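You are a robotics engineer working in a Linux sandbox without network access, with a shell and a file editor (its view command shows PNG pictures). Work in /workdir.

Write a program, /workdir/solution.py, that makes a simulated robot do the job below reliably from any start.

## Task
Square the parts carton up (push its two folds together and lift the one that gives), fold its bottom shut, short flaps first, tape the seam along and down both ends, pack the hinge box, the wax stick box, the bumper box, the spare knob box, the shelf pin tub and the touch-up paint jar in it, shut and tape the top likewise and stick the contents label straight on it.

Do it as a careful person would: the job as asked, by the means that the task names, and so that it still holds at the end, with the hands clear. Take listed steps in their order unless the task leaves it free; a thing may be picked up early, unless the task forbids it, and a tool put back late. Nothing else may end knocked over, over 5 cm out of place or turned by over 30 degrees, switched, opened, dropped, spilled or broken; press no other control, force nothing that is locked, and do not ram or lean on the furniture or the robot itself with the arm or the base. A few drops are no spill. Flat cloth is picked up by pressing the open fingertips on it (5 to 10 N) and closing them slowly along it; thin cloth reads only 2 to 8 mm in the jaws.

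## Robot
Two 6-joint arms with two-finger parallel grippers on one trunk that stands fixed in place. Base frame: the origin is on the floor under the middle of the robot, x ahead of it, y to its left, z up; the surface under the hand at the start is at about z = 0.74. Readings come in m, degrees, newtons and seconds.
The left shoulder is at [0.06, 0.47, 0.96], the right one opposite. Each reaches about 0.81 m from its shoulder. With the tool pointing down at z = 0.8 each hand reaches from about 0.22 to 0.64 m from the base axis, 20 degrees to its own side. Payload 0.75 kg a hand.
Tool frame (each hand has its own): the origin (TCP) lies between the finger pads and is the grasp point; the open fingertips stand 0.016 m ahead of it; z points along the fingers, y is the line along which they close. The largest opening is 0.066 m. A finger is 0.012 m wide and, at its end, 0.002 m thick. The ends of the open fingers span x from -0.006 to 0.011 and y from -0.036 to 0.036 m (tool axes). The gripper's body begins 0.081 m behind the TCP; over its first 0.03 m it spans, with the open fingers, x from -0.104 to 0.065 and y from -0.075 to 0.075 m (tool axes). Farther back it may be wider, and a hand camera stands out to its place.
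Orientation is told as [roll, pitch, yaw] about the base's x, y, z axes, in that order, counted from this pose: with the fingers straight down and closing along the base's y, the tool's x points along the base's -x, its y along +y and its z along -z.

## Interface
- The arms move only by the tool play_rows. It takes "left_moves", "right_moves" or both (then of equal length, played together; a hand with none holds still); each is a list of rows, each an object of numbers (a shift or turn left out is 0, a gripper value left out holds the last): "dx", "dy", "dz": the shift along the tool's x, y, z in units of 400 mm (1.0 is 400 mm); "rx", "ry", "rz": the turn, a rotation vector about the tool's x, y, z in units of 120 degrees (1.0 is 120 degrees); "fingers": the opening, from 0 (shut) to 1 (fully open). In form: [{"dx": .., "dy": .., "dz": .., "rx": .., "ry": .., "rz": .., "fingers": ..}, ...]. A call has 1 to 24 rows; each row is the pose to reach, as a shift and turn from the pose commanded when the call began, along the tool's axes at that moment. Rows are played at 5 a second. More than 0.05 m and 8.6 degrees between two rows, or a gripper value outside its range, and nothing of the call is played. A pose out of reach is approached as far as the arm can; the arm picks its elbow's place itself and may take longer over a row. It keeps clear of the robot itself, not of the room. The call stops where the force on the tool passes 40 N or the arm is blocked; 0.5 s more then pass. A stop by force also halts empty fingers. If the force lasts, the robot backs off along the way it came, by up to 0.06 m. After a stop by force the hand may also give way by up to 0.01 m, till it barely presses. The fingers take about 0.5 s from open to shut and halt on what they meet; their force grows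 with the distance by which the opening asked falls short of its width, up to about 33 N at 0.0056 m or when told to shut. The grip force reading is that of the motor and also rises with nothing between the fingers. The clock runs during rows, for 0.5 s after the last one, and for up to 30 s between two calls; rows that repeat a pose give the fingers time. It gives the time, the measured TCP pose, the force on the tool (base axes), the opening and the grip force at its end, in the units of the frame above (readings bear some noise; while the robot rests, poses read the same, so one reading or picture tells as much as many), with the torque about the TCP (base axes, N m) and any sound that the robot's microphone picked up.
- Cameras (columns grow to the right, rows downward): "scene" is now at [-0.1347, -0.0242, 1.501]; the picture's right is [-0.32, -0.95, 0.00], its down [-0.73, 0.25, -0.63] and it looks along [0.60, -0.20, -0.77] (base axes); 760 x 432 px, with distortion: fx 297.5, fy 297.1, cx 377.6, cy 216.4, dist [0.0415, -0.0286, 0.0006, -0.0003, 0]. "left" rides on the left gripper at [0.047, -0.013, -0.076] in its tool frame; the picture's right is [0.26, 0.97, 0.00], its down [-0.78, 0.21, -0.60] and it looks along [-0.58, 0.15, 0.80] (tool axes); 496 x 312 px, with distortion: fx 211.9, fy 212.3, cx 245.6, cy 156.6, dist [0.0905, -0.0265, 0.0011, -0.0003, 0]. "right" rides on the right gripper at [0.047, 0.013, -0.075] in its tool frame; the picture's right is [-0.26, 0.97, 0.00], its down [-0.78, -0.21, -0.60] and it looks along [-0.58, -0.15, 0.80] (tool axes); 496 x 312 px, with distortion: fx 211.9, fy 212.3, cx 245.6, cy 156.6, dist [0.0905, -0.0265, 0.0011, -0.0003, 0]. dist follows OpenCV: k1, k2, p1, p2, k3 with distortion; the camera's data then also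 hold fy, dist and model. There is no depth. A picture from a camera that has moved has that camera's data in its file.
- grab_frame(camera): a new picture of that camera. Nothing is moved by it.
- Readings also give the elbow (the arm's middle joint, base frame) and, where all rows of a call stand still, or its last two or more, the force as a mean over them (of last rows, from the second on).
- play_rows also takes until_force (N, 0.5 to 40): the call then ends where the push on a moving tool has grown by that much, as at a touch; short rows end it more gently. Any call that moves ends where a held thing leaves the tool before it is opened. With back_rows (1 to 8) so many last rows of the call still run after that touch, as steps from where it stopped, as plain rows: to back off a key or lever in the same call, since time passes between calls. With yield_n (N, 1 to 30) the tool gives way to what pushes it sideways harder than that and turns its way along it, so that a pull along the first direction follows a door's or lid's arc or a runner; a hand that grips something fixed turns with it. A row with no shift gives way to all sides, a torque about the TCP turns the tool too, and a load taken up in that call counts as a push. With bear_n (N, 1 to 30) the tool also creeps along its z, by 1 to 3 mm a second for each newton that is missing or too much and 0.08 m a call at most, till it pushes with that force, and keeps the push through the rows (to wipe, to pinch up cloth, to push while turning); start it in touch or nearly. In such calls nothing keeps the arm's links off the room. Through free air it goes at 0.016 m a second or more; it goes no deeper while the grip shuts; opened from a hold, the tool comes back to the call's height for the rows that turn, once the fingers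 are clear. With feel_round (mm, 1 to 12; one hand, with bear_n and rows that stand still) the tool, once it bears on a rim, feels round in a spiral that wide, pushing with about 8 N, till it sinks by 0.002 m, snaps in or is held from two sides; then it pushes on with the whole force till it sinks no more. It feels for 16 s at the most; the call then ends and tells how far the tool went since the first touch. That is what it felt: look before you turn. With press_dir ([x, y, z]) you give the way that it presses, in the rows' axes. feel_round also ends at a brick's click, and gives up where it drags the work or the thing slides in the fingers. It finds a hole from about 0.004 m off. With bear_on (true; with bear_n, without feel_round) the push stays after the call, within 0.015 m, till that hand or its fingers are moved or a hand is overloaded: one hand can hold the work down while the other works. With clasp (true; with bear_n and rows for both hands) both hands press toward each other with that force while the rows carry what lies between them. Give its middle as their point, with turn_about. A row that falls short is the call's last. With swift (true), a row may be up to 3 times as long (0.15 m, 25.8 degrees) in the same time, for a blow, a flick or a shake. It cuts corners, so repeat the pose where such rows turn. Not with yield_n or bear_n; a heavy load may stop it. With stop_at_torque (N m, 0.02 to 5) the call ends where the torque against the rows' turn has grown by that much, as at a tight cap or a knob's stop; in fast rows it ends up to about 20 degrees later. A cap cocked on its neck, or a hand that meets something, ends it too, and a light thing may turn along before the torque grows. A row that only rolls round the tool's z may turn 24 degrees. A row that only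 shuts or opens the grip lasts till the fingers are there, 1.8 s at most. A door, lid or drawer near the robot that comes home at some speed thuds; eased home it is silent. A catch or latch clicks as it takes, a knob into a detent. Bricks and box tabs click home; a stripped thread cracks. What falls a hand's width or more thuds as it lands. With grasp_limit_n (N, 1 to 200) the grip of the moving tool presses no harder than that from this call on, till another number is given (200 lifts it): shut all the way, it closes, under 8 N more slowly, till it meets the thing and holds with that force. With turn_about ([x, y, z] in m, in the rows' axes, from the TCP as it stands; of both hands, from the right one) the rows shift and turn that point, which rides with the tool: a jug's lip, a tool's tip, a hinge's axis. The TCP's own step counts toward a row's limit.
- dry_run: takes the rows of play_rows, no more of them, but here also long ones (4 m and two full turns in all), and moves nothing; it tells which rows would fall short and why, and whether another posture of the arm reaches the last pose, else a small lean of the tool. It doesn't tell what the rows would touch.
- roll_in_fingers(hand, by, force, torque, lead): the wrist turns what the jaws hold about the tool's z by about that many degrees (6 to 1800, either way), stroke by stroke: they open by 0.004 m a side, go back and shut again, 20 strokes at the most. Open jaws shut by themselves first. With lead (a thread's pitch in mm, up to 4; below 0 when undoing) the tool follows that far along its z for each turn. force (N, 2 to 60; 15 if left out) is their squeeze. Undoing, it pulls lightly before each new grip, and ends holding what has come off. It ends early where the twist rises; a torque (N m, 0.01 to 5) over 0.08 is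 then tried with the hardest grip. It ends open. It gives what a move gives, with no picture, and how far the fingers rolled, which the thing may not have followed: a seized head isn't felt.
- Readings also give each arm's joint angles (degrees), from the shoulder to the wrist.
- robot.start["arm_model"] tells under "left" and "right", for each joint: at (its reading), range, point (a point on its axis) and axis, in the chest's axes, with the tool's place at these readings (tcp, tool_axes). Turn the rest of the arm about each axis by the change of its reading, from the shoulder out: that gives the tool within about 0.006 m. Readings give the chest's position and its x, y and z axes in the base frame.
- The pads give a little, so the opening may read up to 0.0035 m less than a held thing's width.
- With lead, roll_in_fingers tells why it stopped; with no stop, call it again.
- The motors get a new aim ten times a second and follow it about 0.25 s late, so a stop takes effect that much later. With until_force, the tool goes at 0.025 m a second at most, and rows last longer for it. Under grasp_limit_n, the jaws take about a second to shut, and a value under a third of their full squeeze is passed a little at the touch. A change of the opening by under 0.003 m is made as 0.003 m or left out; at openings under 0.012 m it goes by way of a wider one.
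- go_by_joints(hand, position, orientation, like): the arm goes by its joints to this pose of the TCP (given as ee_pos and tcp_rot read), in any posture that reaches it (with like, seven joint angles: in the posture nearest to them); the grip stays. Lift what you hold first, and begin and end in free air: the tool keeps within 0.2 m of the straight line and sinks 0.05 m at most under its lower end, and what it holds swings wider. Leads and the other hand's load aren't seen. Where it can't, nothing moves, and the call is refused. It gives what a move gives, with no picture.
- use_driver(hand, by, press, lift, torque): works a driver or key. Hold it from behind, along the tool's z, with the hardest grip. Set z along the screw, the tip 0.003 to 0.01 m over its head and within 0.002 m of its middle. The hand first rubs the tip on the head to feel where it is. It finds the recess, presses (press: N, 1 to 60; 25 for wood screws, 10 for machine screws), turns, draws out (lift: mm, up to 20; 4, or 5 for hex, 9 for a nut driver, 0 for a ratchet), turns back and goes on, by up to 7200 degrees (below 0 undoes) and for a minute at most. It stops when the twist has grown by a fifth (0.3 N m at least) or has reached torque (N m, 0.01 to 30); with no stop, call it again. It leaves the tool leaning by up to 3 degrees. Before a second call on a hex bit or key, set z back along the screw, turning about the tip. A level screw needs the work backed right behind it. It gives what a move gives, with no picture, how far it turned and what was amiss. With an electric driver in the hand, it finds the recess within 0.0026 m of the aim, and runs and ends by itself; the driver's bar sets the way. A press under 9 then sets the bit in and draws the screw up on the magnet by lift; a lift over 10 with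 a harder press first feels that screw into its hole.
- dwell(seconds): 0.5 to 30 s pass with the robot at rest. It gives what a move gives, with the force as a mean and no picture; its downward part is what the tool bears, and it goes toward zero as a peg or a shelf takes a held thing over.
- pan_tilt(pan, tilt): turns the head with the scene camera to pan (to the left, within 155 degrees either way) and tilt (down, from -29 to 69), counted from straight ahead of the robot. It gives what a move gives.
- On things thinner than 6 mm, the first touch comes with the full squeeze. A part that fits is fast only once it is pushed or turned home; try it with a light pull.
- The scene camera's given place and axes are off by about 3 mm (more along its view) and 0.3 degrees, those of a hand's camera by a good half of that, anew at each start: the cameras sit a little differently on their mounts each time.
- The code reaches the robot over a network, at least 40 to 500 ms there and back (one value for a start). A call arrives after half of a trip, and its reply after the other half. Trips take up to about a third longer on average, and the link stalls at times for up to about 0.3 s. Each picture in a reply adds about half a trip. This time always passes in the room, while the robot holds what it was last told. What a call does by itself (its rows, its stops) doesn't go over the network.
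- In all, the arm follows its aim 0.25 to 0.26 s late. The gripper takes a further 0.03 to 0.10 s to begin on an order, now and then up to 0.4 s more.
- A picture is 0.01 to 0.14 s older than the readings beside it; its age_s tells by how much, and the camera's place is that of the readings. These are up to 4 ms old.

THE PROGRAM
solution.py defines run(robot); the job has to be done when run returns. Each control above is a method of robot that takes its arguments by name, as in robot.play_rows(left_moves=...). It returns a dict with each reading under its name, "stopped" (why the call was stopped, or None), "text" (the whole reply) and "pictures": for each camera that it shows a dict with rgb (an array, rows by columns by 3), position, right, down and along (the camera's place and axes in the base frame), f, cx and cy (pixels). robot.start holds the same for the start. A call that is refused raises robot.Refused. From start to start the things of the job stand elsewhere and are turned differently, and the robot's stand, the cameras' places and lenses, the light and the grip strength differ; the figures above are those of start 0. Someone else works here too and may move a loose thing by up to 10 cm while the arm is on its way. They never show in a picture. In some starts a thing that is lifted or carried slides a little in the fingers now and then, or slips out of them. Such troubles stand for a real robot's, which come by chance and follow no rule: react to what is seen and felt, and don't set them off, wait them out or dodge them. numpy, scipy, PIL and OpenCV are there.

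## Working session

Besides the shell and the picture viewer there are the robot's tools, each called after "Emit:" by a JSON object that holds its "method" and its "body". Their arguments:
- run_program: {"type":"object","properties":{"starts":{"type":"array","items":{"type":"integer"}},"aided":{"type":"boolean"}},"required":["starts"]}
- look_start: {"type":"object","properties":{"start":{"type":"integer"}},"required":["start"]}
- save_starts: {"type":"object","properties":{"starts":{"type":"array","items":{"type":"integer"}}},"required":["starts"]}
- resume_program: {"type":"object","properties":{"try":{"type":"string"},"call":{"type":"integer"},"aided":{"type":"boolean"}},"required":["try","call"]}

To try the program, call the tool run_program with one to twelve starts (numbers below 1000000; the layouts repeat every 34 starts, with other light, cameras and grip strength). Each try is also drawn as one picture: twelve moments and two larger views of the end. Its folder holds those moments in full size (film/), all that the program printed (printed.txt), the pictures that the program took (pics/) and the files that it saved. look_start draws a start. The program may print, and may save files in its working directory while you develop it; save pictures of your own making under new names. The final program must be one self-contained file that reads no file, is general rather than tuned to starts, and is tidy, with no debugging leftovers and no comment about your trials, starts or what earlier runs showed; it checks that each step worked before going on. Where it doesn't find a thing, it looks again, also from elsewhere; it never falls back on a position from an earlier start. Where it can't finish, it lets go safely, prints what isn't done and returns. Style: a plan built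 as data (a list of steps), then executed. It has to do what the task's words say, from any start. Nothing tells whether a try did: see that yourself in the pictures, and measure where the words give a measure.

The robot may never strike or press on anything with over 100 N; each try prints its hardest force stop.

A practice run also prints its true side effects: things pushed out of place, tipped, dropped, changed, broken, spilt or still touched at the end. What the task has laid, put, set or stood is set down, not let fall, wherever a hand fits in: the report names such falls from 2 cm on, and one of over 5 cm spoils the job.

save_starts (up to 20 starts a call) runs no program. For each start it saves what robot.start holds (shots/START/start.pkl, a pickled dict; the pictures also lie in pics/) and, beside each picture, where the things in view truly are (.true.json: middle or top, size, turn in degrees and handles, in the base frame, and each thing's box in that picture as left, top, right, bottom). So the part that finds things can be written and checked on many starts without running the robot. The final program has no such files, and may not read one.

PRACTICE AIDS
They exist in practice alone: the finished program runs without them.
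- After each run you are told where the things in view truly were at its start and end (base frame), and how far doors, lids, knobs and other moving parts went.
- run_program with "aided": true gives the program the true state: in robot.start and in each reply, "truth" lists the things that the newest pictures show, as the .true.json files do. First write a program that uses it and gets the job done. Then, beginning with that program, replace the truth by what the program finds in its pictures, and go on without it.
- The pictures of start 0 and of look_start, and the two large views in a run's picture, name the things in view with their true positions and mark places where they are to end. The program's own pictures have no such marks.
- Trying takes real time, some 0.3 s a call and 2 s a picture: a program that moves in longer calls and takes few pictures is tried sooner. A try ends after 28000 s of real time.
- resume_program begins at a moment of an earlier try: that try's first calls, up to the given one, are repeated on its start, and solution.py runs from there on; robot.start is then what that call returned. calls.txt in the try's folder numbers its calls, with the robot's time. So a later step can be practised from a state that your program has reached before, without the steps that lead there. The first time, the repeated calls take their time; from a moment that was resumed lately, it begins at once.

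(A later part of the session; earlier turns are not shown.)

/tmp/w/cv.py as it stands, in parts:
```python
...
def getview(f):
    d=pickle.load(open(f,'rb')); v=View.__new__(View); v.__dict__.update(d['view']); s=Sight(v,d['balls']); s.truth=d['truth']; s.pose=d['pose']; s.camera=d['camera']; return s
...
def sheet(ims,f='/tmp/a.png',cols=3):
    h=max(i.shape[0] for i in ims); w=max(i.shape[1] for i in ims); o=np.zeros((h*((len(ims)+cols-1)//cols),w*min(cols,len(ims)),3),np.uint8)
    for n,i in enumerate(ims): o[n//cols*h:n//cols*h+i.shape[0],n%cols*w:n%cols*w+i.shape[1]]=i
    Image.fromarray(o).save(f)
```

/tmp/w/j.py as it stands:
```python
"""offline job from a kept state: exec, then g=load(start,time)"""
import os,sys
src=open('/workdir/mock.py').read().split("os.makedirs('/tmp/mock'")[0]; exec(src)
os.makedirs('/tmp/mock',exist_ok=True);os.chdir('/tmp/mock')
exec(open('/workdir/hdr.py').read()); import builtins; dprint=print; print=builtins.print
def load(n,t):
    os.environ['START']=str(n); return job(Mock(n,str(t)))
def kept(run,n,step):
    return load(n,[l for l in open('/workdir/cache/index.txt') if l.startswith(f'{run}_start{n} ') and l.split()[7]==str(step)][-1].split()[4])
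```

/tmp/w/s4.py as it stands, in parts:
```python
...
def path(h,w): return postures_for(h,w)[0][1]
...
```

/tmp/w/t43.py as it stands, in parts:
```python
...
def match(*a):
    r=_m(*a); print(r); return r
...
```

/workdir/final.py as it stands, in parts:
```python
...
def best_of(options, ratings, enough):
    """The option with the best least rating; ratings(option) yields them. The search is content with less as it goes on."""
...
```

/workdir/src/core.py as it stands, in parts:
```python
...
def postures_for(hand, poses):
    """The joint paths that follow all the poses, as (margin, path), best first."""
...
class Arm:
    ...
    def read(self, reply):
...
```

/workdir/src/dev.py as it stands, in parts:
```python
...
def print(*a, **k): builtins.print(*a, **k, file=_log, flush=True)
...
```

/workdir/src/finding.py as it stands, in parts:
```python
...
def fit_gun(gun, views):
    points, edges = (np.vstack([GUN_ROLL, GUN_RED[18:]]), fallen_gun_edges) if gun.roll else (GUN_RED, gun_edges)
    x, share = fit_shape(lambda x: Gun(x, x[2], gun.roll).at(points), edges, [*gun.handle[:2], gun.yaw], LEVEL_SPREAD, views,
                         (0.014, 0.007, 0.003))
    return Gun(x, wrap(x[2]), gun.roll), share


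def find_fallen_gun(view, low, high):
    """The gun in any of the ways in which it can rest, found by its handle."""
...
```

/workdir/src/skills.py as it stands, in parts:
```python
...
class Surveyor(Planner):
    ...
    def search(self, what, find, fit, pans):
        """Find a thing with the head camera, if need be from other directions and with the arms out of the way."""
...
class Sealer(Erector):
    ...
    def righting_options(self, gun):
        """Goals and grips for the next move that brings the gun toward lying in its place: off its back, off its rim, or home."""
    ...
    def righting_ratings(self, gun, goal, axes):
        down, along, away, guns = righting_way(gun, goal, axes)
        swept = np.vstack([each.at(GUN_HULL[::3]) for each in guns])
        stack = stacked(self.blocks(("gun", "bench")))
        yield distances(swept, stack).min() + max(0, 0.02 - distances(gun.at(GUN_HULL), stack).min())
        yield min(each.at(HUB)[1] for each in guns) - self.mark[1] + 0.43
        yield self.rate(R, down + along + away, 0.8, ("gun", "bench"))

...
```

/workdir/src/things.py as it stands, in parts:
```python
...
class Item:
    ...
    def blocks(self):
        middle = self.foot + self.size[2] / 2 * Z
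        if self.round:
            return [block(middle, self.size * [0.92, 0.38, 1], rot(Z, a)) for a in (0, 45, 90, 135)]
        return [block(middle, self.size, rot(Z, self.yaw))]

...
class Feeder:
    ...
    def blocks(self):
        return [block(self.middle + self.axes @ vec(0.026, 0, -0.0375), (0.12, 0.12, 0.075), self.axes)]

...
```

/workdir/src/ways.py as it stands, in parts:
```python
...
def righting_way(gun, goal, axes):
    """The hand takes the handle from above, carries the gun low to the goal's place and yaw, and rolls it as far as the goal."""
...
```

```bash
cd /workdir && cat > /tmp/w/t51.py <<'E'
import re,glob
for f in sorted(glob.glob('/workdir/runs/0[78]*_start*/log.txt')):
    Ls=open(f).read().split('\n')
    for i,l in enumerate(Ls):
        if 'held thing left' in l:
            n=int(re.search(r'>> (\d+)',l)[1])
            prev=[m for m in Ls[:i] if re.match(r'#\d+ (pick|gun) ',m)]
            if prev:
                k=int(prev[-1].split()[0][1:]); print(f.split('/')[3],n,'calls since',n-k,prev[-1][:40],l[l.find('['):][:50])
E
python3 /tmp/w/t51.py; grep -h "gun grip" runs/08[78]_start*/log.txt | awk '{print $NF}' | sort -n | head -20 | paste -sd' '; cat > /tmp/w/t49.py <<'E'
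exec(open('/tmp/w/cv.py').read())
ims=[]
for f in ('37/views/0407s','37/views/0449s','43/views/0724s','43/views/0773s'):
    v=getview(f'/workdir/runs/088_start{f}.pkl'); ims.append(v.rgb); print(f,v.truth.get('red tape gun'))
sheet(ims,cols=2)
E
python3 /tmp/w/t49.py
```

```text
087_start1 574 calls since 68 #506 gun r p[ 0.437 -0.715  0.773] e[-0. ['stopped in row 9 (right hand): the held thing le
087_start14 696 calls since 2 #694 pick l p[0.341 0.687 0.766] e[1. 2. ['stopped in row 5 (left hand): the held thing lef
087_start8 521 calls since 4 #517 pick l p[0.344 0.315 0.763] e[ 2.   ['heard: thud', 'stopped in row 8 (left hand): the
088_start37 397 calls since 64 #333 gun r p[ 0.559 -0.666  0.767] e[-3. ['heard: thud', 'stopped in row 5 (right hand): th
088_start45 158 calls since 2 #156 pick l p[0.514 0.105 0.768] e[0. 0. ['stopped in row 5 (left hand): the held thing lef
0.27 0.3 0.34 0.45 0.52 0.54 0.54 0.55 0.55 0.56 0.56 0.57 0.57 0.57 0.57 0.57 0.58 0.58 0.58 0.59
37/views/0407s None
37/views/0449s None
43/views/0724s None
43/views/0773s None
```

View /tmp/a.png

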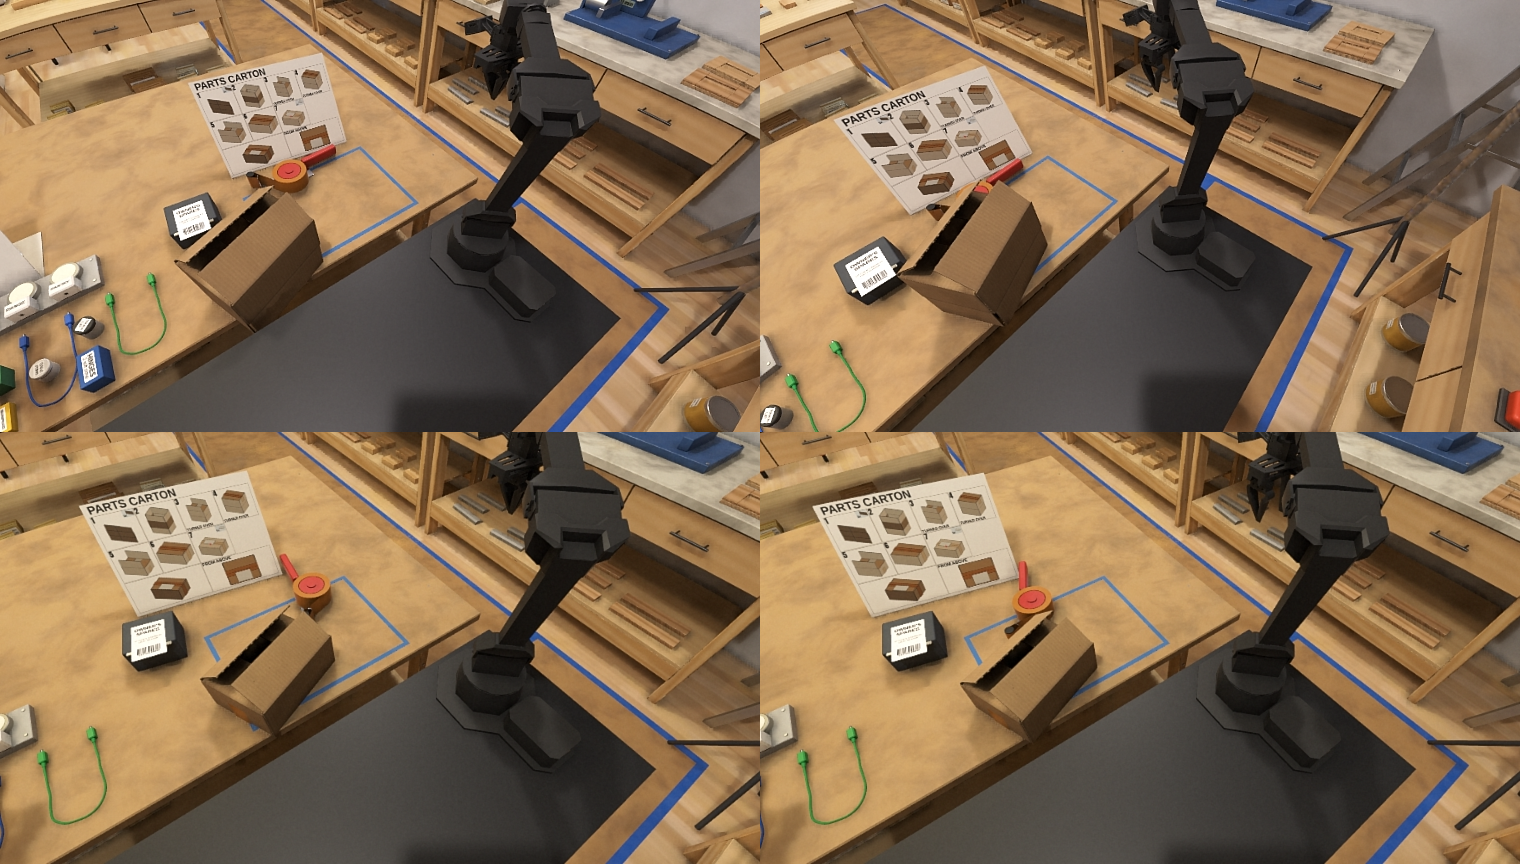

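```bash
cd /workdir && sed -n 724,736p runs/088_start43/calls.txt | cut -c1-260; cat > /tmp/w/t52.py <<'E'
exec(open('/tmp/w/cv.py').read())
g=kept('088',43,20)
v=getview('/workdir/runs/088_start43/views/0724s.pkl'); gun,s=find_fallen_gun(v,(0.15,g.mark[1]-.5),(.8,.15)); gun,s=fit_gun(gun,[v]); print(gun.handle,gun.yaw,s)
g.things['gun']=gun.blocks(); g.gun_home=Gun((.3815,-.5958),0)
r,move=best_of(g.righting_options(gun),lambda m:g.righting_ratings(gun,*m),.008); print(r,move[0].yaw)
d,a,w,_=righting_way(gun,*move); m,path=postures_for(R,d+a+w)[0]; print(m); print(np.degrees(path[:6]).round()); print(np.degrees(g.arm[R].offset).round(1), d[-1])
print(g.things['card'])
E
python3 /tmp/w/t52.py; for n in 36 45; do grep -B6 -A12 "stopped in row 10" runs/088_start$n/log.txt | cut -c1-150; done
```

```text
724 1453.3 s grab_frame
725 1460.2 s play_rows
726 1461.4 s play_rows
727 1462.7 s play_rows
728 1465.2 s play_rows
729 1467.0 s play_rows
730 1469.2 s play_rows
731 1470.0 s go_by_joints
732 1472.9 s play_rows
733 1478.6 s play_rows
734 1479.9 s play_rows
735 1480.0 s grab_frame
736 1486.9 s play_rows
[ 0.3821 -0.5931  0.769 ] 0.34220745647070316 1
  best 0.0201 0
0.020056709986083845 0.0
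13.371139990722563
[[-18.  17. 107.   0.  56. 162.]
 [-18.  20. 108.   0.  52. 162.]
 [-18.  23. 109.   0.  48. 162.]
 [-18.  25. 110.   0.  45. 162.]
 [-18.  28. 110.   0.  41. 162.]
 [-18.  27. 110.   0.  43. 162.]]
[-0.3 -0.  -0.1  1.1  1.   0.9] (array([ 0.4381, -0.5927,  0.772 ]), array([[ 1.   ,  0.006,  0.   ],
       [ 0.006, -1.   ,  0.   ],
       [ 0.   ,  0.   , -1.   ]]))
[(array([ 0.8974, -0.1274,  0.87  ]), array([[ 0.9877,  0.1564,  0.    ],
       [-0.1564,  0.9877,  0.    ],
       [ 0.    ,  0.    ,  1.    ]]), array([0.1 , 0.22, 0.13]))]
#249 see flat carton at [ 0.382 -0.333] -79.7 err [-1. -3.] [0.57 0.98]
#250 see flat carton at [ 0.382 -0.333] -79.7 err [-1. -3.] [0.57 0.98]
#252 see flat carton at [ 0.382 -0.333] -79.7 err [-1. -3.] [0.57 0.98]
#255 see flat carton at [ 0.382 -0.334] -83.7 err [-1. -3.] [0.49 0.98]
#256 see flat carton at [ 0.382 -0.334] -83.8 err [-1. -3.] [0.49 0.98]
#258 see flat carton at [ 0.382 -0.334] -83.8 err [-1. -3.] [0.49 0.97]
   >> 259 ['stopped in row 10 (right hand): the force on the tool passed its limit at 44 N (the readings are from after the stop); the commanded pose 
#261 see flat carton at [ 0.382 -0.335] -87.8 err [-2. -3.] [0.5  0.98]
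#262 see flat carton at [ 0.382 -0.335] -87.9 err [-2. -3.] [0.5 1. ]
#268 see flat carton at [ 0.381 -0.335] -87.8 err [-2. -3.] [0.51 0.98]
#273  l p[ 0.387 -0.12   0.753] e[7. 5. 2.] dq[ 0.8 -0.4  0.3  0.7  0.6 -0.4] F[-1. 10. 10.] o0.0
#273  r p[ 0.371 -0.543  0.768] e[  4. -12.   1.] dq[-1.5 -0.4 -0.4  0.2 -0.7  0.2] F[  0. -14.   2.] o0.066
#273  lw=2 
#275  r p[ 0.368 -0.372  0.932] e[ 2. -5.  4.] dq[-0.4 -1.1  0.4 -1.  -0.7  0.2] F[-4. -4. 13.] o0.066
#275  lw=85 
#276  lw=85 
#277  r p[ 0.364 -0.242  0.88 ] e[ 3. -4.  2.] dq[-0.2 -0.3  0.  -1.2 -0.2  1.2] F[ 6.  0. 13.] o0.066
#277  lw=135 
#279  lw=85 
#215 see flat carton at [ 0.359 -0.306] -95.0 err [-2. -0.] [0.45 0.97]
#216 see flat carton at [ 0.359 -0.306] -95.1 err [-2. -0.] [0.45 0.97]
#218 see flat carton at [ 0.359 -0.306] -95.1 err [-2. -0.] [0.45 0.95]
#221 see flat carton at [ 0.358 -0.305] -95.3 err [-2.  0.] [0.42 0.94]
#222 see flat carton at [ 0.358 -0.305] -95.2 err [-2.  0.] [0.43 0.93]
#224 see flat carton at [ 0.358 -0.305] -95.3 err [-2.  0.] [0.42 0.92]
   >> 225 ['stopped in row 10 (right hand): the force on the tool passed its limit at 43 N (the readings are from after the stop); the commanded pose 
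#227 see flat carton at [ 0.355 -0.305] -95.3 err [-2.  0.] [0.42 0.91]
#228 see flat carton at [ 0.355 -0.305] -95.3 err [-2.  0.] [0.43 0.9 ]
#234 see flat carton at [ 0.355 -0.305] -95.3 err [-2.  0.] [0.44 0.93]
#240  l p[ 0.394 -0.09   0.752] e[12.  8.  1.] dq[ 1.2 -0.3  0.2  0.7 -0.  -0.3] F[-4. 17.  9.] o0.0
#240  r p[ 0.318 -0.507  0.769] e[ 3. -9.  2.] dq[-1.4 -0.6 -0.2 -0.  -0.4  0.1] F[ -4. -12.   3.] o0.0661
#240  C[0.367, -0.22, 0.742] y-96 t0 lw=2 
#242  r p[ 0.337 -0.34   0.932] e[ 2. -6.  4.] dq[-0.6 -1.2  0.4 -0.9 -0.4 -0.4] F[-0. -4. 11.] o0.0661
#242  C[0.365, -0.224, 0.742] y-97 t0 lw=85 
#243  C[0.365, -0.223, 0.742] y-97 t0 lw=84 
#244  r p[ 0.349 -0.21   0.886] e[ 1. -3.  7.] dq[-0.  -1.3  0.3 -1.3  0.3  1. ] F[-3. -3. 11.] o0.0661
#244  C[0.361, -0.229, 0.742] y-97 t0 lw=135 
#246  C[0.36, -0.231, 0.742] y-97 t0 lw=84 
```

```bash
cd /workdir && ls && wc -l src/*.py && cat hdr.py && cat solution.py | tail -40
```

```text
ana1.py
ana2.py
ana3.py
ana4.py
build.py
cache
crop.py
ed.sh
final.py
hdr.py
lint.py
lr.sh
mock.py
mont.py
pics
runs
sh.sh
shots
sm.py
solution.py
src
start0
tools.py
    10 src/calib.py
   169 src/cam.py
   109 src/carton.py
   440 src/core.py
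    88 src/dev.py
    99 src/dev2.py
   257 src/finding.py
   140 src/old_skills.py
    88 src/plan.py
   806 src/skills.py
    72 src/steps0.py
    51 src/steps1.py
   126 src/things.py
   169 src/vision.py
   212 src/ways.py
   261 src/world.py
  3097 total
for _f in ('core','world','cam','calib','vision','carton','things','finding','ways','skills','plan','dev','dev2'): exec(compile(open(f'/workdir/src/{_f}.py').read(),_f,'exec'))
for _f in ('core','world','cam','calib','vision','carton','things','finding','ways','skills','plan','dev','dev2'): exec(compile(open(f'/workdir/src/{_f}.py').read(),_f,'exec'))
def run(robot):
    case = {35: ('lift', 1), 37: ('start', 1), 39: ('mid', 1), 41: ('end', 1), 43: ('start', 2), 45: ('lift', 2)}.get(start_id(None))
    seen = {}
    def drop(g, where):
        seen[where] = seen.get(where, 0) + 1
        if case == (where, seen[where]):
            print('INJECT', case); g.grip(R, 1); g.grip(R, 0); g.check_holding(R, 0.022)
    take, roll = Sealer.take_gun, Sealer.roll
    def take2(g): take(g); drop(g, 'lift')
    def roll2(g, K, a, b):
        drop(g, 'mid' if a else 'start'); roll(g, K, a, b)
        if a: drop(g, 'end')
    Sealer.take_gun, Sealer.roll = take2, roll2
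    devrun(robot)
```

```bash
cd /workdir && cat src/core.py src/world.py
```

```text
from collections import namedtuple
from functools import lru_cache
from itertools import chain as one_by_one, product

import cv2
import numpy as np
from scipy import ndimage
from scipy.optimize import least_squares, minimize
from scipy.sparse.csgraph import dijkstra
from scipy.spatial.distance import cdist
from scipy.spatial.transform import Rotation

# ---------------------------------------------------------------- geometry

X, Y, Z = np.eye(3)
TABLE = 0.74
DOWN = np.diag([-1.0, 1.0, -1.0])
HANDS = ("left", "right")
OTHER = {"left": "right", "right": "left"}
FULL_OPENING = 0.066


class Trouble(Exception):
    """A step could not be done."""


class OutOfReach(Trouble):
    """The arm cannot take that pose."""


class Slipped(Trouble):
    """What the hand held has left it."""


class Missing(Trouble):
    """A thing is not where it was."""


def vec(*a):
    return np.array(a, float)


def unit(v):
    return np.asarray(v, float) / np.linalg.norm(v)


def rot(axis, degrees):
    return Rotation.from_rotvec(unit(axis) * np.radians(degrees)).as_matrix()


def turn_of(R):
    """Rotation vector of R, in degrees."""
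    return Rotation.from_matrix(R).as_rotvec(degrees=True)


def turned(vector):
    return Rotation.from_rotvec(vector, degrees=True).as_matrix()


def heading(degrees):
    return vec(np.cos(np.radians(degrees)), np.sin(np.radians(degrees)), 0)


def azimuth(v):
    return float(np.degrees(np.arctan2(v[1], v[0])))


def wrap(degrees, period=360.0):
    return (degrees + period / 2) % period - period / 2


def frame(z, y):
    """Tool axes with the fingers along z, closing along y."""
    z = unit(z)
    y = unit(y - np.dot(y, z) * z)
    return np.column_stack([np.cross(y, z), y, z])


def aim(az, down, roll=0.0):
    """Tool axes pointing toward azimuth az and down; at roll 0 the hand camera is underneath."""
    return rot(Z, az) @ rot(Y, 90 + down) @ rot(Z, roll)


def between(a, b, k):
    return a[0] + (b[0] - a[0]) * k, a[1] @ turned(turn_of(a[1].T @ b[1]) * k)


def steps_needed(a, b, step, turn):
    far = max(np.linalg.norm(b[0] - a[0]) / step, np.linalg.norm(turn_of(a[1].T @ b[1])) / turn)
    return max(1, int(np.ceil(far - 1e-6)))


# ---------------------------------------------------------------- arm kinematics

NOMINAL = {"left": (vec(0.06, 0.47, 0.96), np.eye(3)), "right": (vec(0.06, -0.47, 0.96), np.eye(3))}
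MOUNT = dict(NOMINAL)  # where the shoulders truly are; set by the calibration
ELBOW = vec(0.0595, 0.0, 0.3)
UPPER_ARM, ELBOW_LEAN = np.linalg.norm(ELBOW), np.arctan2(ELBOW[0], ELBOW[2])
FOREARM, WRIST_TO_TCP = 0.3, 0.1997
JOINT_RANGE = np.radians([[-175, 175], [-104, 70], [2, 178], [-175, 175], [-105, 126], [-175, 175]])
JOINT_SIGN = {"left": vec(-1, 1, 1, -1, 1, -1), "right": np.ones(6)}
JOINT_FRICTION = np.radians([0.17, 1.0, 0.5, 0.15, 0.23, 0.2])
JOINT_STIFFNESS = vec(170, 230, 200, 60, 110, 25)


def about_z(a):
    c, s = np.cos(a), np.sin(a)
    return np.array([[c, -s, 0], [s, c, 0], [0, 0, 1]])


def about_y(a):
    c, s = np.cos(a), np.sin(a)
    return np.array([[c, 0, s], [0, 1, 0], [-s, 0, c]])


def chain(hand, q, mounts=MOUNT):
    """Point and axis of each joint, and the tool pose."""
    shoulder, base = mounts[hand]
    R0 = base @ about_z(q[0])
    R1 = R0 @ about_y(q[1])
    R2 = R1 @ about_y(q[2])
    R3 = R2 @ about_z(q[3])
    R = R3 @ about_y(q[4]) @ about_z(q[5])
    elbow = shoulder + R1 @ ELBOW
    wrist = elbow + FOREARM * R2[:, 2]
    points = np.array([shoulder, shoulder, elbow, wrist, wrist, wrist])
    axes = np.array([base[:, 2], R0[:, 1], R0[:, 1], R2[:, 2], R3[:, 1], R[:, 2]])
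    return points, axes, (wrist + WRIST_TO_TCP * R[:, 2], R)


def fk(hand, q, mounts=MOUNT):
    return chain(hand, q, mounts)[2]


def ik(hand, p, R, near=None):
    """Joint angles for a tool pose, in the wrist posture nearest to `near`."""
    shoulder, base = MOUNT[hand]
    w = (p - WRIST_TO_TCP * R[:, 2] - shoulder) @ base
    cosine = (w @ w - UPPER_ARM ** 2 - FOREARM ** 2) / (2 * UPPER_ARM * FOREARM)
    if abs(cosine) > 1:
        raise OutOfReach(f"the {hand} arm does not reach {np.round(p, 3)}")
    bend = np.arccos(cosine)
    q0 = np.arctan2(w[1], w[0])
    q1 = (np.arctan2(np.hypot(w[0], w[1]), w[2]) - ELBOW_LEAN
          - np.arctan2(FOREARM * np.sin(bend), UPPER_ARM + FOREARM * cosine))
    q2 = bend + ELBOW_LEAN
    W = (base @ about_z(q0) @ about_y(q1 + q2)).T @ R
    q3, q4, q5 = np.arctan2(W[1, 2], W[0, 2]), np.arccos(np.clip(W[2, 2], -1, 1)), np.arctan2(W[2, 1], -W[2, 0])
    q = vec(q0, q1, q2, q3, q4, q5)
    if near is None:
        return q
    return min((q, other_wrist(q)), key=lambda s: np.abs(s - near).sum())


def other_wrist(q):
    """The second wrist posture that gives the same tool pose."""
    return vec(*q[:3], q[3] - np.copysign(np.pi, q[3]), -q[4], q[5] - np.copysign(np.pi, q[5]))


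def densify(poses, step=0.03, turn=6.5):
    out = [poses[0]]
    for a, b in zip(poses, poses[1:]):
        n = steps_needed(a, b, step, turn)
        out += [between(a, b, (i + 1) / n) for i in range(n)]
    return out


def joints_along(hand, poses, q):
    path = []
    for p, R in poses:
        before, q = q, ik(hand, p, R, near=q)
        if np.abs(q - before).max() > 0.9 or np.any(q < JOINT_RANGE[:, 0]) or np.any(q > JOINT_RANGE[:, 1]):
            raise OutOfReach(f"the {hand} arm's joints cannot follow to {np.round(p, 3)}")
        path.append(q)
    return path


def postures_for(hand, poses):
    """The joint paths that follow all the poses, as (margin, path), best first."""
    poses, found = densify([pose[:2] for pose in poses]), []
    first = ik(hand, *poses[0])
    for q in (first, other_wrist(first)):
        try:
            path = joints_along(hand, poses, q)
            found.append((min(map(joint_margin, path)), path))
        except OutOfReach:
            pass
    if not found:
        raise OutOfReach(f"the {hand} arm cannot follow the way from {np.round(poses[0][0], 3)}")
    return sorted(found, key=lambda f: -f[0])


def joint_margin(q):
    """Degrees left to the nearest joint limit, full stretch or straight wrist."""
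    left = min((q - JOINT_RANGE[:, 0]).min(), (JOINT_RANGE[:, 1] - q).min(), q[2] - ELBOW_LEAN - 0.12, abs(q[4]) - 0.1)
    return float(np.degrees(left))


def joint_torques(hand, q, force, at):
    points, axes, _ = chain(hand, q)
    return np.cross(axes, at - points) @ force


def sag(hand, q, load):
    """How far the soft joints give under the arm's own weight and a load (newtons, place in the tool frame)."""
    points, axes, (p, R) = chain(hand, q)
    own = (joint_torques(hand, q, -5.5 * Z, points[2]) * [0, 1, 0, 0, 0, 0]
           + joint_torques(hand, q, -6.9 * Z, (points[2] + points[3]) / 2) * [0, 1, 1, 0, 0, 0]
           + joint_torques(hand, q, -8.8 * Z, points[3] + 0.08 * R[:, 2]))
    give = np.radians(own * [0, 0.2, 0.17, 0, 0, 0] + [0, -0.72, -0.58, 0, 0, 0])
    return give + joint_torques(hand, q, -load[0] * Z, p + R @ load[1]) / JOINT_STIFFNESS


# ---------------------------------------------------------------- motion

NO_LOAD = (0.0, np.zeros(3))


def halted(reply):
    return bool(reply["stopped"]) or "now the measured one" in reply["text"]


class Arm:
    """One arm's state. Poses are true ones: the readings corrected by the calibrated joint offsets."""

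    def __init__(self, hand, reply):
        self.hand = hand
        self.offset = np.zeros(6)
        self.load = NO_LOAD
        self.point = np.zeros(3)
        self.read(reply)
        self.resync()

    def read(self, reply):
        hand = self.hand
        angles = np.radians(np.delete(reply[hand + "_joint angles"], 2))
        self.angles = angles * JOINT_SIGN[hand]
        self.reading = (np.array(reply[hand + "_ee_pos"], float),
                        Rotation.from_euler("xyz", reply[hand + "_tcp_rot"], degrees=True).as_matrix() @ DOWN)
        self.opening = reply[hand + "_opening"]
        self.force = np.array(reply[hand + "_contact_force"], float)

    def resync(self):
        """Take the measured pose as the commanded one, as the robot does after a stop."""
        self.sent = self.reading
        self.goal = self.q
        self.trim = np.zeros(6)
        self.push = np.zeros(3)

    @property
    def pose(self):
        (p0, R0), (p1, R1) = fk(self.hand, self.angles, NOMINAL), fk(self.hand, self.angles + self.offset)
        return self.reading[0] + p1 - p0, R1 @ R0.T @ self.reading[1]

    @property
    def q(self):
        rough = self.angles + self.offset
        try:
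            fine = ik(self.hand, *self.pose, near=rough)
        except OutOfReach:
            return rough
        return fine if np.abs(fine - rough).max() < 0.006 else rough

    @property
    def target(self):
        return fk(self.hand, self.goal)

    def command(self, q, lead, push):
        """The pose to send so that the soft joints come to q while the tool pushes; lead overcomes their friction."""
        c = q - self.offset - sag(self.hand, q, self.load) + self.trim + lead * JOINT_FRICTION
        p, R = fk(self.hand, q)
        c += joint_torques(self.hand, q, push, p + R @ self.point) / JOINT_STIFFNESS
        c[2] = max(c[2], ELBOW_LEAN + 0.08)
        return fk(self.hand, np.clip(c, JOINT_RANGE[:, 0] + 0.01, JOINT_RANGE[:, 1] - 0.01), NOMINAL)

    def commands(self, path, start, pushes):
        lead, out = np.zeros(6), []
        for before, q, push in zip([start] + path, path, pushes):
            lead = np.clip(lead + (q - before) / np.radians(0.12), -1, 1)
            out.append(self.command(q, lead, push))
        return out + [out[-1], self.command(path[-1], np.zeros(6), pushes[-1])]


class Rig:
    """Moves both arms and takes pictures."""

    def __init__(self, robot):
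        self.robot = robot
        self.arm = {hand: Arm(hand, robot.start) for hand in HANDS}
        self.reply = robot.start
        self.held = {hand: None for hand in HANDS}
        self.camera_fix = {name: np.zeros(6) for name in ("scene",) + HANDS}

    def call(self, name, **arguments):
        reply = getattr(self.robot, name)(**arguments)
        if "left_ee_pos" in reply:
            self.reply = reply
            for arm in self.arm.values():
                arm.read(reply)
        return reply

    def pose(self, hand):
        return self.arm[hand].pose

    def target(self, hand):
        return self.arm[hand].target

    def send(self, poses, fingers, **options):
        """Play commanded poses (hand: list); False if the robot stopped or fell short."""
        rows = {hand: [] for hand in poses}
        for k in range(len(next(iter(poses.values())))):
            last = {hand: rows[hand][-1] if k else self.arm[hand].sent for hand in poses}
            n = max(steps_needed(last[hand], poses[hand][k], 0.048, 8.3) for hand in poses)
            for hand in poses:
                rows[hand] += [between(last[hand], poses[hand][k], (i + 1) / n) for i in range(n)]
        for first in range(0, len(next(iter(rows.values()))), 24):
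            moves = {}
            for hand in rows:
                p0, R0 = self.arm[hand].sent
                moves[hand + "_moves"] = [
                    dict(zip(("dx", "dy", "dz", "rx", "ry", "rz"),
                             np.r_[R0.T @ (p - p0) / 0.4, turn_of(R0.T @ R) / 120].tolist()),
                         **({} if fingers.get(hand) is None else {"fingers": float(fingers[hand])}))
                    for p, R in rows[hand][first:first + 24]]
            reply = self.call("play_rows", **moves, **options)
            for hand in rows:
                if halted(reply):
                    self.arm[hand].resync()
                else:
                    self.arm[hand].sent = rows[hand][first:first + 24][-1]
            if halted(reply):
                self.check_grips()
                return False
            short = [hand for hand in rows if hand + " hand out of reach" in reply["text"]]
            for hand in short:
                self.arm[hand].resync()
                self.by_joints(hand, self.arm[hand].goal)
            if short:
                return False
        return True

    def follow(self, paths, fingers=None, start=None, pushes=None, **options):
        """Follow joint paths (hand: list of joint vectors) of equal length."""
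        poses = {}
        for hand, path in paths.items():
            arm = self.arm[hand]
            push = pushes[hand] if pushes else [np.zeros(3)] * len(path)
            poses[hand] = arm.commands(path, (start or {}).get(hand, arm.goal), push)
            arm.goal, arm.push = path[-1], push[-1]
        return self.send(poses, fingers or {}, **options)

    def trace(self, ways, step=0.03, turn=6.5, fingers=None, **options):
        """Move straight through waypoints, both hands in step. A waypoint is a pose, with or without a force to exert."""
        dense, pushes = {hand: [] for hand in ways}, {hand: [] for hand in ways}
        last = {hand: (*self.target(hand), self.arm[hand].push) for hand in ways}
        for k in range(len(next(iter(ways.values())))):
            new = {hand: (*ways[hand][k], np.zeros(3))[:3] for hand in ways}
            n = max(max(steps_needed(last[hand], new[hand], step, turn), int(np.linalg.norm(new[hand][2] - last[hand][2]) / 5))
                    for hand in ways)
            for hand in ways:
                dense[hand] += [between(last[hand], new[hand], (i + 1) / n) for i in range(n)]
                pushes[hand] += list(np.linspace(last[hand][2], new[hand][2], n + 1)[1:])
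            last = new
        paths = {hand: joints_along(hand, dense[hand], self.arm[hand].goal) for hand in ways}
        return self.follow(paths, fingers, pushes=pushes, **options)

    def go(self, hand, p=None, R=None, fingers=None, **options):
        now = self.target(hand)
        pose = (now[0] if p is None else np.asarray(p, float), now[1] if R is None else R)
        return self.trace({hand: [pose]}, fingers={hand: fingers}, **options)

    def shift(self, hand, by, **options):
        return self.go(hand, self.target(hand)[0] + by, **options)

    def swing_path(self, hand, q, least=1):
        q0 = self.arm[hand].goal
        n = max(least, int(np.degrees(np.abs(q - q0).max()) / 9) + 1)
        while True:
            path = [q0 + (q - q0) * k / n for k in range(n + 1)]
            poses = [fk(hand, s) for s in path]
            if all(steps_needed(a, b, 0.036, 7.0) == 1 for a, b in zip(poses, poses[1:])):
                return path[1:]
            n += 1 + n // 8

    def swing(self, poses, fingers=None, **options):
        """Move by the joints to poses (hand: pose)."""
        goals = {hand: ik(hand, *pose) for hand, pose in poses.items()}
        n = max(len(self.swing_path(hand, q)) for hand, q in goals.items())
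        paths = {hand: self.swing_path(hand, q, n) for hand, q in goals.items()}
        n = max(map(len, paths.values()))
        return self.follow({hand: path + path[-1:] * (n - len(path)) for hand, path in paths.items()}, fingers, **options)

    def by_joints(self, hand, q):
        """Go straight by the joints, also through a straight wrist; None if the robot refuses."""
        arm = self.arm[hand]
        p, R = arm.command(q, np.zeros(6), np.zeros(3))
        like = np.insert(np.degrees(q - arm.offset) * JOINT_SIGN[hand], 2, 0.0)
        try:
            reply = self.call("go_by_joints", hand=hand, position=p.tolist(), like=like.tolist(),
                              orientation=Rotation.from_matrix(R @ DOWN.T).as_euler("xyz", degrees=True).tolist())
        except self.robot.Refused:
            return None
        arm.sent, arm.goal = (p, R), q
        if halted(reply):
            arm.resync()
            self.check_grips()
        return not halted(reply)

    def check_grips(self):
        for hand in HANDS:
            if self.held[hand] is not None and f"({hand} hand): the held thing left" in self.reply["text"]:
                self.let_go(hand)
                raise Slipped(f"something slipped out of the {hand} hand")

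    def let_go(self, hand):
        self.held[hand], self.arm[hand].load, self.arm[hand].point = None, NO_LOAD, np.zeros(3)

    def settle(self, hand, within=0.002, tries=3):
        """In free air: work off what is left between the target and the measured pose."""
        arm = self.arm[hand]
        for attempt in range(tries):
            (p, R), (p1, R1) = arm.pose, arm.target
            if np.linalg.norm(p1 - p) < within and np.linalg.norm(turn_of(R1 @ R.T)) < 0.7:
                break
            q = arm.q
            arm.trim = np.clip(arm.trim + (0.8 if attempt else 0.6) * (arm.goal - q), -0.05, 0.05)
            if not self.follow({hand: [arm.goal]}, start={hand: q}):
                break

    def grip(self, hand, opening, rows=4, **options):
        """Set the fingers (0 shut, 1 open) and return their opening in metres."""
        self.send({hand: [self.arm[hand].sent] * rows}, {hand: min(opening, 1.0)}, **options)
        return self.arm[hand].opening

    def picture(self, camera):
        view = View(self.call("grab_frame", camera=camera)["pictures"][camera])
        if camera in HANDS:
            view.carry(self.arm[camera].reading, self.pose(camera))
        view.p, view.R = view.adjusted(self.camera_fix[camera])
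        return view


# ---------------------------------------------------------------- what the arms must keep clear of

def block(centre, size, R=np.eye(3)):
    return np.asarray(centre, float), R, np.asarray(size, float) / 2


def stacked(blocks):
    return tuple(np.array(part) for part in zip(*blocks))


def distances(points, stack):
    """Distance from each point to the nearest of the stacked blocks."""
    centre, R, half = stack
    beyond = np.abs((points[None] - centre[:, None]) @ R) - half[:, None]
    return (np.sqrt((np.maximum(beyond, 0) ** 2).sum(2)) + np.minimum(beyond.max(2), 0)).min(0)


def gap_to(balls, stack):
    return float((distances(balls[0], stack) - balls[1]).min())


FINGER_BALLS = 16


@lru_cache(256)
def gripper_balls(hand, opening):
    """The gripper as balls (x, y, z, radius) in the tool frame, the fingers' first."""
    finger = [(0.002, 0.0, 0.011, 0.004), (0.002, 0.0, 0.0, 0.006), (0.001, 0.002, -0.015, 0.008), (0.0, 0.004, -0.032, 0.011),
              (-0.006, 0.008, -0.05, 0.013), (0.006, 0.008, -0.05, 0.013), (-0.012, 0.01, -0.068, 0.014), (0.012, 0.01, -0.068, 0.014)]
    balls = [(x, side * (opening / 2 + y), z, r) for x, y, z, r in finger for side in (1, -1)]
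    balls += [(x, y, z, 0.008) for x in (-0.025, 0.0, 0.025) for y in np.linspace(-0.067, 0.067, 8) for z in (-0.089, -0.105)]
    balls += [(0.047, -0.013 if hand == "left" else 0.013, -0.088, 0.018), (-0.08, 0.0, -0.105, 0.027), (-0.05, 0.0, -0.13, 0.018),
              (0.0, 0.0, -0.135, 0.036), (0.0, 0.0, -0.17, 0.036)]
    return np.array(balls)


def arm_balls(hand, q, opening, held=None, mounts=MOUNT):
    """Centres and radii of balls that fill the arm and what it holds (balls in the tool frame)."""
    points, _, (p, R) = chain(hand, q, mounts)
    tool = gripper_balls(hand, round(opening, 3))
    if held is not None:
        tool = np.vstack([tool, held])
    fore = points[3] + np.linspace(0, 1, 8)[:, None] * (points[2] - points[3])
    upper = points[2] + np.linspace(0.2, 0.8, 4)[:, None] * (points[1] - points[2])
    return (np.vstack([p + tool[:, :3] @ R.T, fore, upper]),
            np.r_[tool[:, 3], 0.036, 0.036, 0.036, 0.034, 0.034, 0.04, 0.05, 0.055, [0.045] * 4])


def gap_between(a, b):
    return float((cdist(a[0], b[0]) - a[1][:, None] - b[1]).min())


CAMERA_PLACE = {"left": vec(0.047, -0.013, -0.076), "right": vec(0.047, 0.013, -0.076)}
CAMERA_AXIS = {"left": vec(-0.4, 0.1, 0.91), "right": vec(-0.4, -0.1, 0.91)}
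ROBOT_BLOCKS = [block((-0.12, 0, 0.72), (0.6, 1.2, 0.2)), block((-0.17, 0, 1.25), (0.14, 0.14, 0.9)),
                block((0.04, 0.47, 0.85), (0.2, 0.18, 0.1)), block((0.04, -0.47, 0.85), (0.2, 0.18, 0.1))]


ROBOT_STACK = stacked(ROBOT_BLOCKS)


def shortest_way(nodes, free):
    """The cheapest chain of joint vectors from nodes[0] to nodes[1] such that free(a, b) holds for each leg, or None."""
    nodes = np.array(nodes)
    weighted = nodes * [1.6, 1.8, 1.3, 0.6, 0.7, 0.4]
    cost = cdist(weighted, weighted) + 0.12 + 0.8 * (np.outer(nodes[:, 4], nodes[:, 4]) < 0)
    checked = set()
    for _ in range(600):
        length, before = dijkstra(cost, indices=1, return_predecessors=True)
        if np.isinf(length[0]):
            break
        way = [0]
        while way[-1] != 1:
            way.append(before[way[-1]])
        for a, b in zip(way, way[1:]):
            if (a, b) not in checked and not free(nodes[a], nodes[b]):
                cost[a, b] = cost[b, a] = np.inf
                break
            checked.add((a, b))
        else:
            return list(nodes[way])
    return None


def way_points(hand, start, goal, rng, count):
    """Postures worth passing: above and behind both ends, and others raised between them."""
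    found = []
    for q in (start, goal):
        p, R = fk(hand, q)
        for shift in (0.05 * Z, 0.11 * Z, 0.2 * Z, -0.05 * R[:, 2], 0.06 * Z - 0.06 * R[:, 2], 0.13 * Z - 0.1 * R[:, 2]):
            try:
                found.append(ik(hand, p + shift, R, near=q))
            except OutOfReach:
                pass
        found += [q + [0, -0.2, 0, 0, 0, 0], q + [0, -0.45, 0.2, 0, 0, 0]]
    found += [start + (goal - start) * k + [0, -up, up / 3, 0, 0, 0] for k in (0.3, 0.5, 0.7) for up in (0.2, 0.45)]
    found += [start + (goal - start) * rng.random() + rng.normal(0, 1, 6) * [0.3, 0.25, 0.3, 0.4, 0.4, 0.5] + [0, -0.25, 0, 0, 0, 0]
              for _ in range(count)]
    return [q for q in found if joint_margin(q) > 6]


def best_of(options, ratings, enough):
    """The option with the best least rating; ratings(option) yields them. The search is content with less as it goes on."""
    best = -0.5, None
    for count, option in enumerate(options):
        least = np.inf
        for rating in ratings(option):
            least = min(least, rating)
            if least <= best[0]:
                break
        else:
            best = least, option
        if best[0] >= enough * 0.997 ** count:
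            break
    if count > 6 or not isinstance(option, int): print('  best', round(best[0], 4), count)  # DEV
    return best


def places_round(x, y, yaw, reach, turns):
    """Places and yaws near these, the nearest first."""
    options = [(dx, dy, turn) for dx in np.arange(reach[0], reach[1], 0.012) for dy in np.arange(reach[2], reach[3], 0.015) for turn in turns]
    return [(vec(x + dx, y + dy, TABLE), yaw + turn) for dx, dy, turn in sorted(options, key=lambda o: np.linalg.norm(o * vec(1, 1, 0.003)))]


class Planner(Rig):
    """A rig that knows what stands around it."""

    def __init__(self, robot):
        super().__init__(robot)
        self.things = {"robot": ROBOT_BLOCKS, "bench": [block((0.8, 0, TABLE - 0.05), (1.2, 3.0, 0.1))]}
        self.rng = np.random.default_rng(0)

    def balls(self, hand, q=None, opening=None, as_read=False):
        arm = self.arm[hand]
        q, opening = arm.goal if q is None else q, arm.opening if opening is None else opening
        return arm_balls(hand, q - as_read * arm.offset, opening, self.held[hand], NOMINAL if as_read else MOUNT)

    def look(self, camera):
        view = self.picture(camera)
        balls = [arm_balls(hand, arm.q, arm.opening) for hand, arm in self.arm.items()]
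        return Sight(view, [np.concatenate(parts) for parts in zip(*balls)])

    def blocks(self, skip=()):
        return [b for name, group in self.things.items() if name not in skip for b in group]

    def gauge(self, hand, opening=None, skip=(), other=True, more=()):
        """A function of the joint angles: the least distance from the arm to the things and to the other arm.

        The robot guards its own body by the joints' readings, so that is checked for the readings as well."""
        stack = stacked(self.blocks(skip) + list(more))
        mate_true, mate_read = self.balls(OTHER[hand]), self.balls(OTHER[hand], as_read=True)

        def room(q):
            true, read = self.balls(hand, q, opening), self.balls(hand, q, opening, True)
            least = min(gap_to(true, stack), gap_to(read, ROBOT_STACK))
            least = min(least, (true[0][FINGER_BALLS:, 2] - true[1][FINGER_BALLS:]).min() - TABLE)
            return min(least, gap_between(true, mate_true) - 0.005, gap_between(read, mate_read)) if other else least

        return room

    def rate(self, hand, way, fingers, skip=(), more=()):
        """How much room there is along a way, a degree to a joint's limit counting as 1.5 mm."""
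        try:
            margin, path = postures_for(hand, way)[0]
        except OutOfReach:
            return -1.0
        room = self.gauge(hand, fingers * FULL_OPENING, skip, False, more)
        return min(0.0015 * margin, *map(room, path[::-2] + path[:1]))

    @staticmethod
    def reach(hand, way):
        """Like rate, for the joints alone."""
        try:
            return 0.0015 * postures_for(hand, way)[0][0]
        except OutOfReach:
            return -1.0

    def rate_both(self, ways, fingers, skip=()):
        """Like rate, for both hands moving in step."""
        least = min(self.rate(hand, ways[hand], fingers[hand], skip) for hand in HANDS)
        for poses in zip(*(ways[hand] for hand in HANDS)) if least > 0 else ():
            for as_read in (False, True):
                least = min(least, 0.004 + gap_between(*(self.balls(hand, ik(hand, *pose[:2]), fingers[hand] * FULL_OPENING, as_read)
                                                         for hand, pose in zip(HANDS, poses))))
        return least

    def clearance(self, points, skip=()):
        return float(distances(points, stacked(self.blocks(("bench", "carton") + skip))).min())

    def transfer(self, hand, q, fingers=None):
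        """Bring the arm to joint angles q through free air."""
        arm = self.arm[hand]
        if fingers is not None and fingers * FULL_OPENING < arm.opening - 0.003:
            self.grip(hand, fingers, 2)
        room = self.gauge(hand, arm.opening if fingers is None else fingers * FULL_OPENING)
        for count in (0, 30, 80, 80):
            ends = [(self.balls(hand, s)[0], min(room(s), 0.03) - 0.003) for s in (arm.goal, q)]

            def fits(s):
                centres = self.balls(hand, s)[0]
                return room(s) >= min([0.03] + [least + 0.15 * np.abs(centres - end).max() for end, least in ends])

            def free(a, b):
                n = int(np.abs(self.balls(hand, a)[0] - self.balls(hand, b)[0]).max() / 0.015 + np.abs(a - b).max() / 0.2) + 2
                return all(fits(a + (b - a) * k / n) for k in sorted(range(1, n), key=lambda k: -(k & -k)))

            way = shortest_way([arm.goal, q] + list(filter(fits, way_points(hand, arm.goal, q, self.rng, count))), free)
            if way and all(self.leg(hand, b, fingers) for b in way[1:]):
                return
        raise Trouble(f"the {hand} arm finds no free way")

    def leg(self, hand, q, fingers):
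        """Go straight by the joints; where the wrist is nearly straight, rows cannot tell the joints' way."""
        path = self.swing_path(hand, q)
        bent = [abs(s[4]) > 0.2 for s in [self.arm[hand].goal] + path]
        first = 0
        while first < len(path):
            last = first + 1
            if bent[first] and bent[last]:
                while last < len(path) and bent[last + 1]:
                    last += 1
                went = self.follow({hand: path[first:last]}, {hand: fingers})
            else:
                while last < len(path) and not bent[last] and (last < first + 6 or abs(path[last - 1][4]) < 0.12):
                    last += 1
                went = self.by_joints(hand, path[last - 1])
                if went is None:
                    went = self.follow({hand: path[first:last]}, {hand: fingers})
            if not went or np.abs(self.arm[hand].q - self.arm[hand].goal).max() > 0.3:
                self.arm[hand].goal = self.arm[hand].q
                return False
            first = last
        if fingers is not None and abs(fingers * FULL_OPENING - self.arm[hand].opening) > 0.004:
            self.grip(hand, fingers, 2)
        return True

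    def make_ready(self, hand, poses, fingers=None):
        """Go to the first of the poses, in the wrist posture that can follow them all."""
        now = self.arm[hand].goal
        _, path = max(postures_for(hand, poses), key=lambda f: min(f[0], 10) - np.abs(f[1][0] - now).sum())
        self.transfer(hand, path[0], fingers)

    def view_from(self, hand, eye, point):
        """Take a picture of a point with a hand's camera from about the place `eye`."""
        now, room, options = self.arm[hand].goal, self.gauge(hand, FULL_OPENING), []
        along = unit(point - eye)
        for spin in range(0, 360, 20):
            R = rot(along, spin) @ frame(along, np.cross(Z + 0.01 * X, along)) @ frame(CAMERA_AXIS[hand], Y).T
            try:
                first = ik(hand, eye - R @ CAMERA_PLACE[hand], R)
            except OutOfReach:
                continue
            options += [(np.abs(q - now).sum(), q) for q in (first, other_wrist(first))
                        if joint_margin(q) > 8 and room(q) > 0.025]
        if not options:
            raise OutOfReach(f"the {hand} camera cannot look from {np.round(eye, 2)}")
        self.transfer(hand, min(options, key=lambda option: option[0])[1], 1)
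        self.call("dwell", seconds=0.5)
        return self.look(hand)
```

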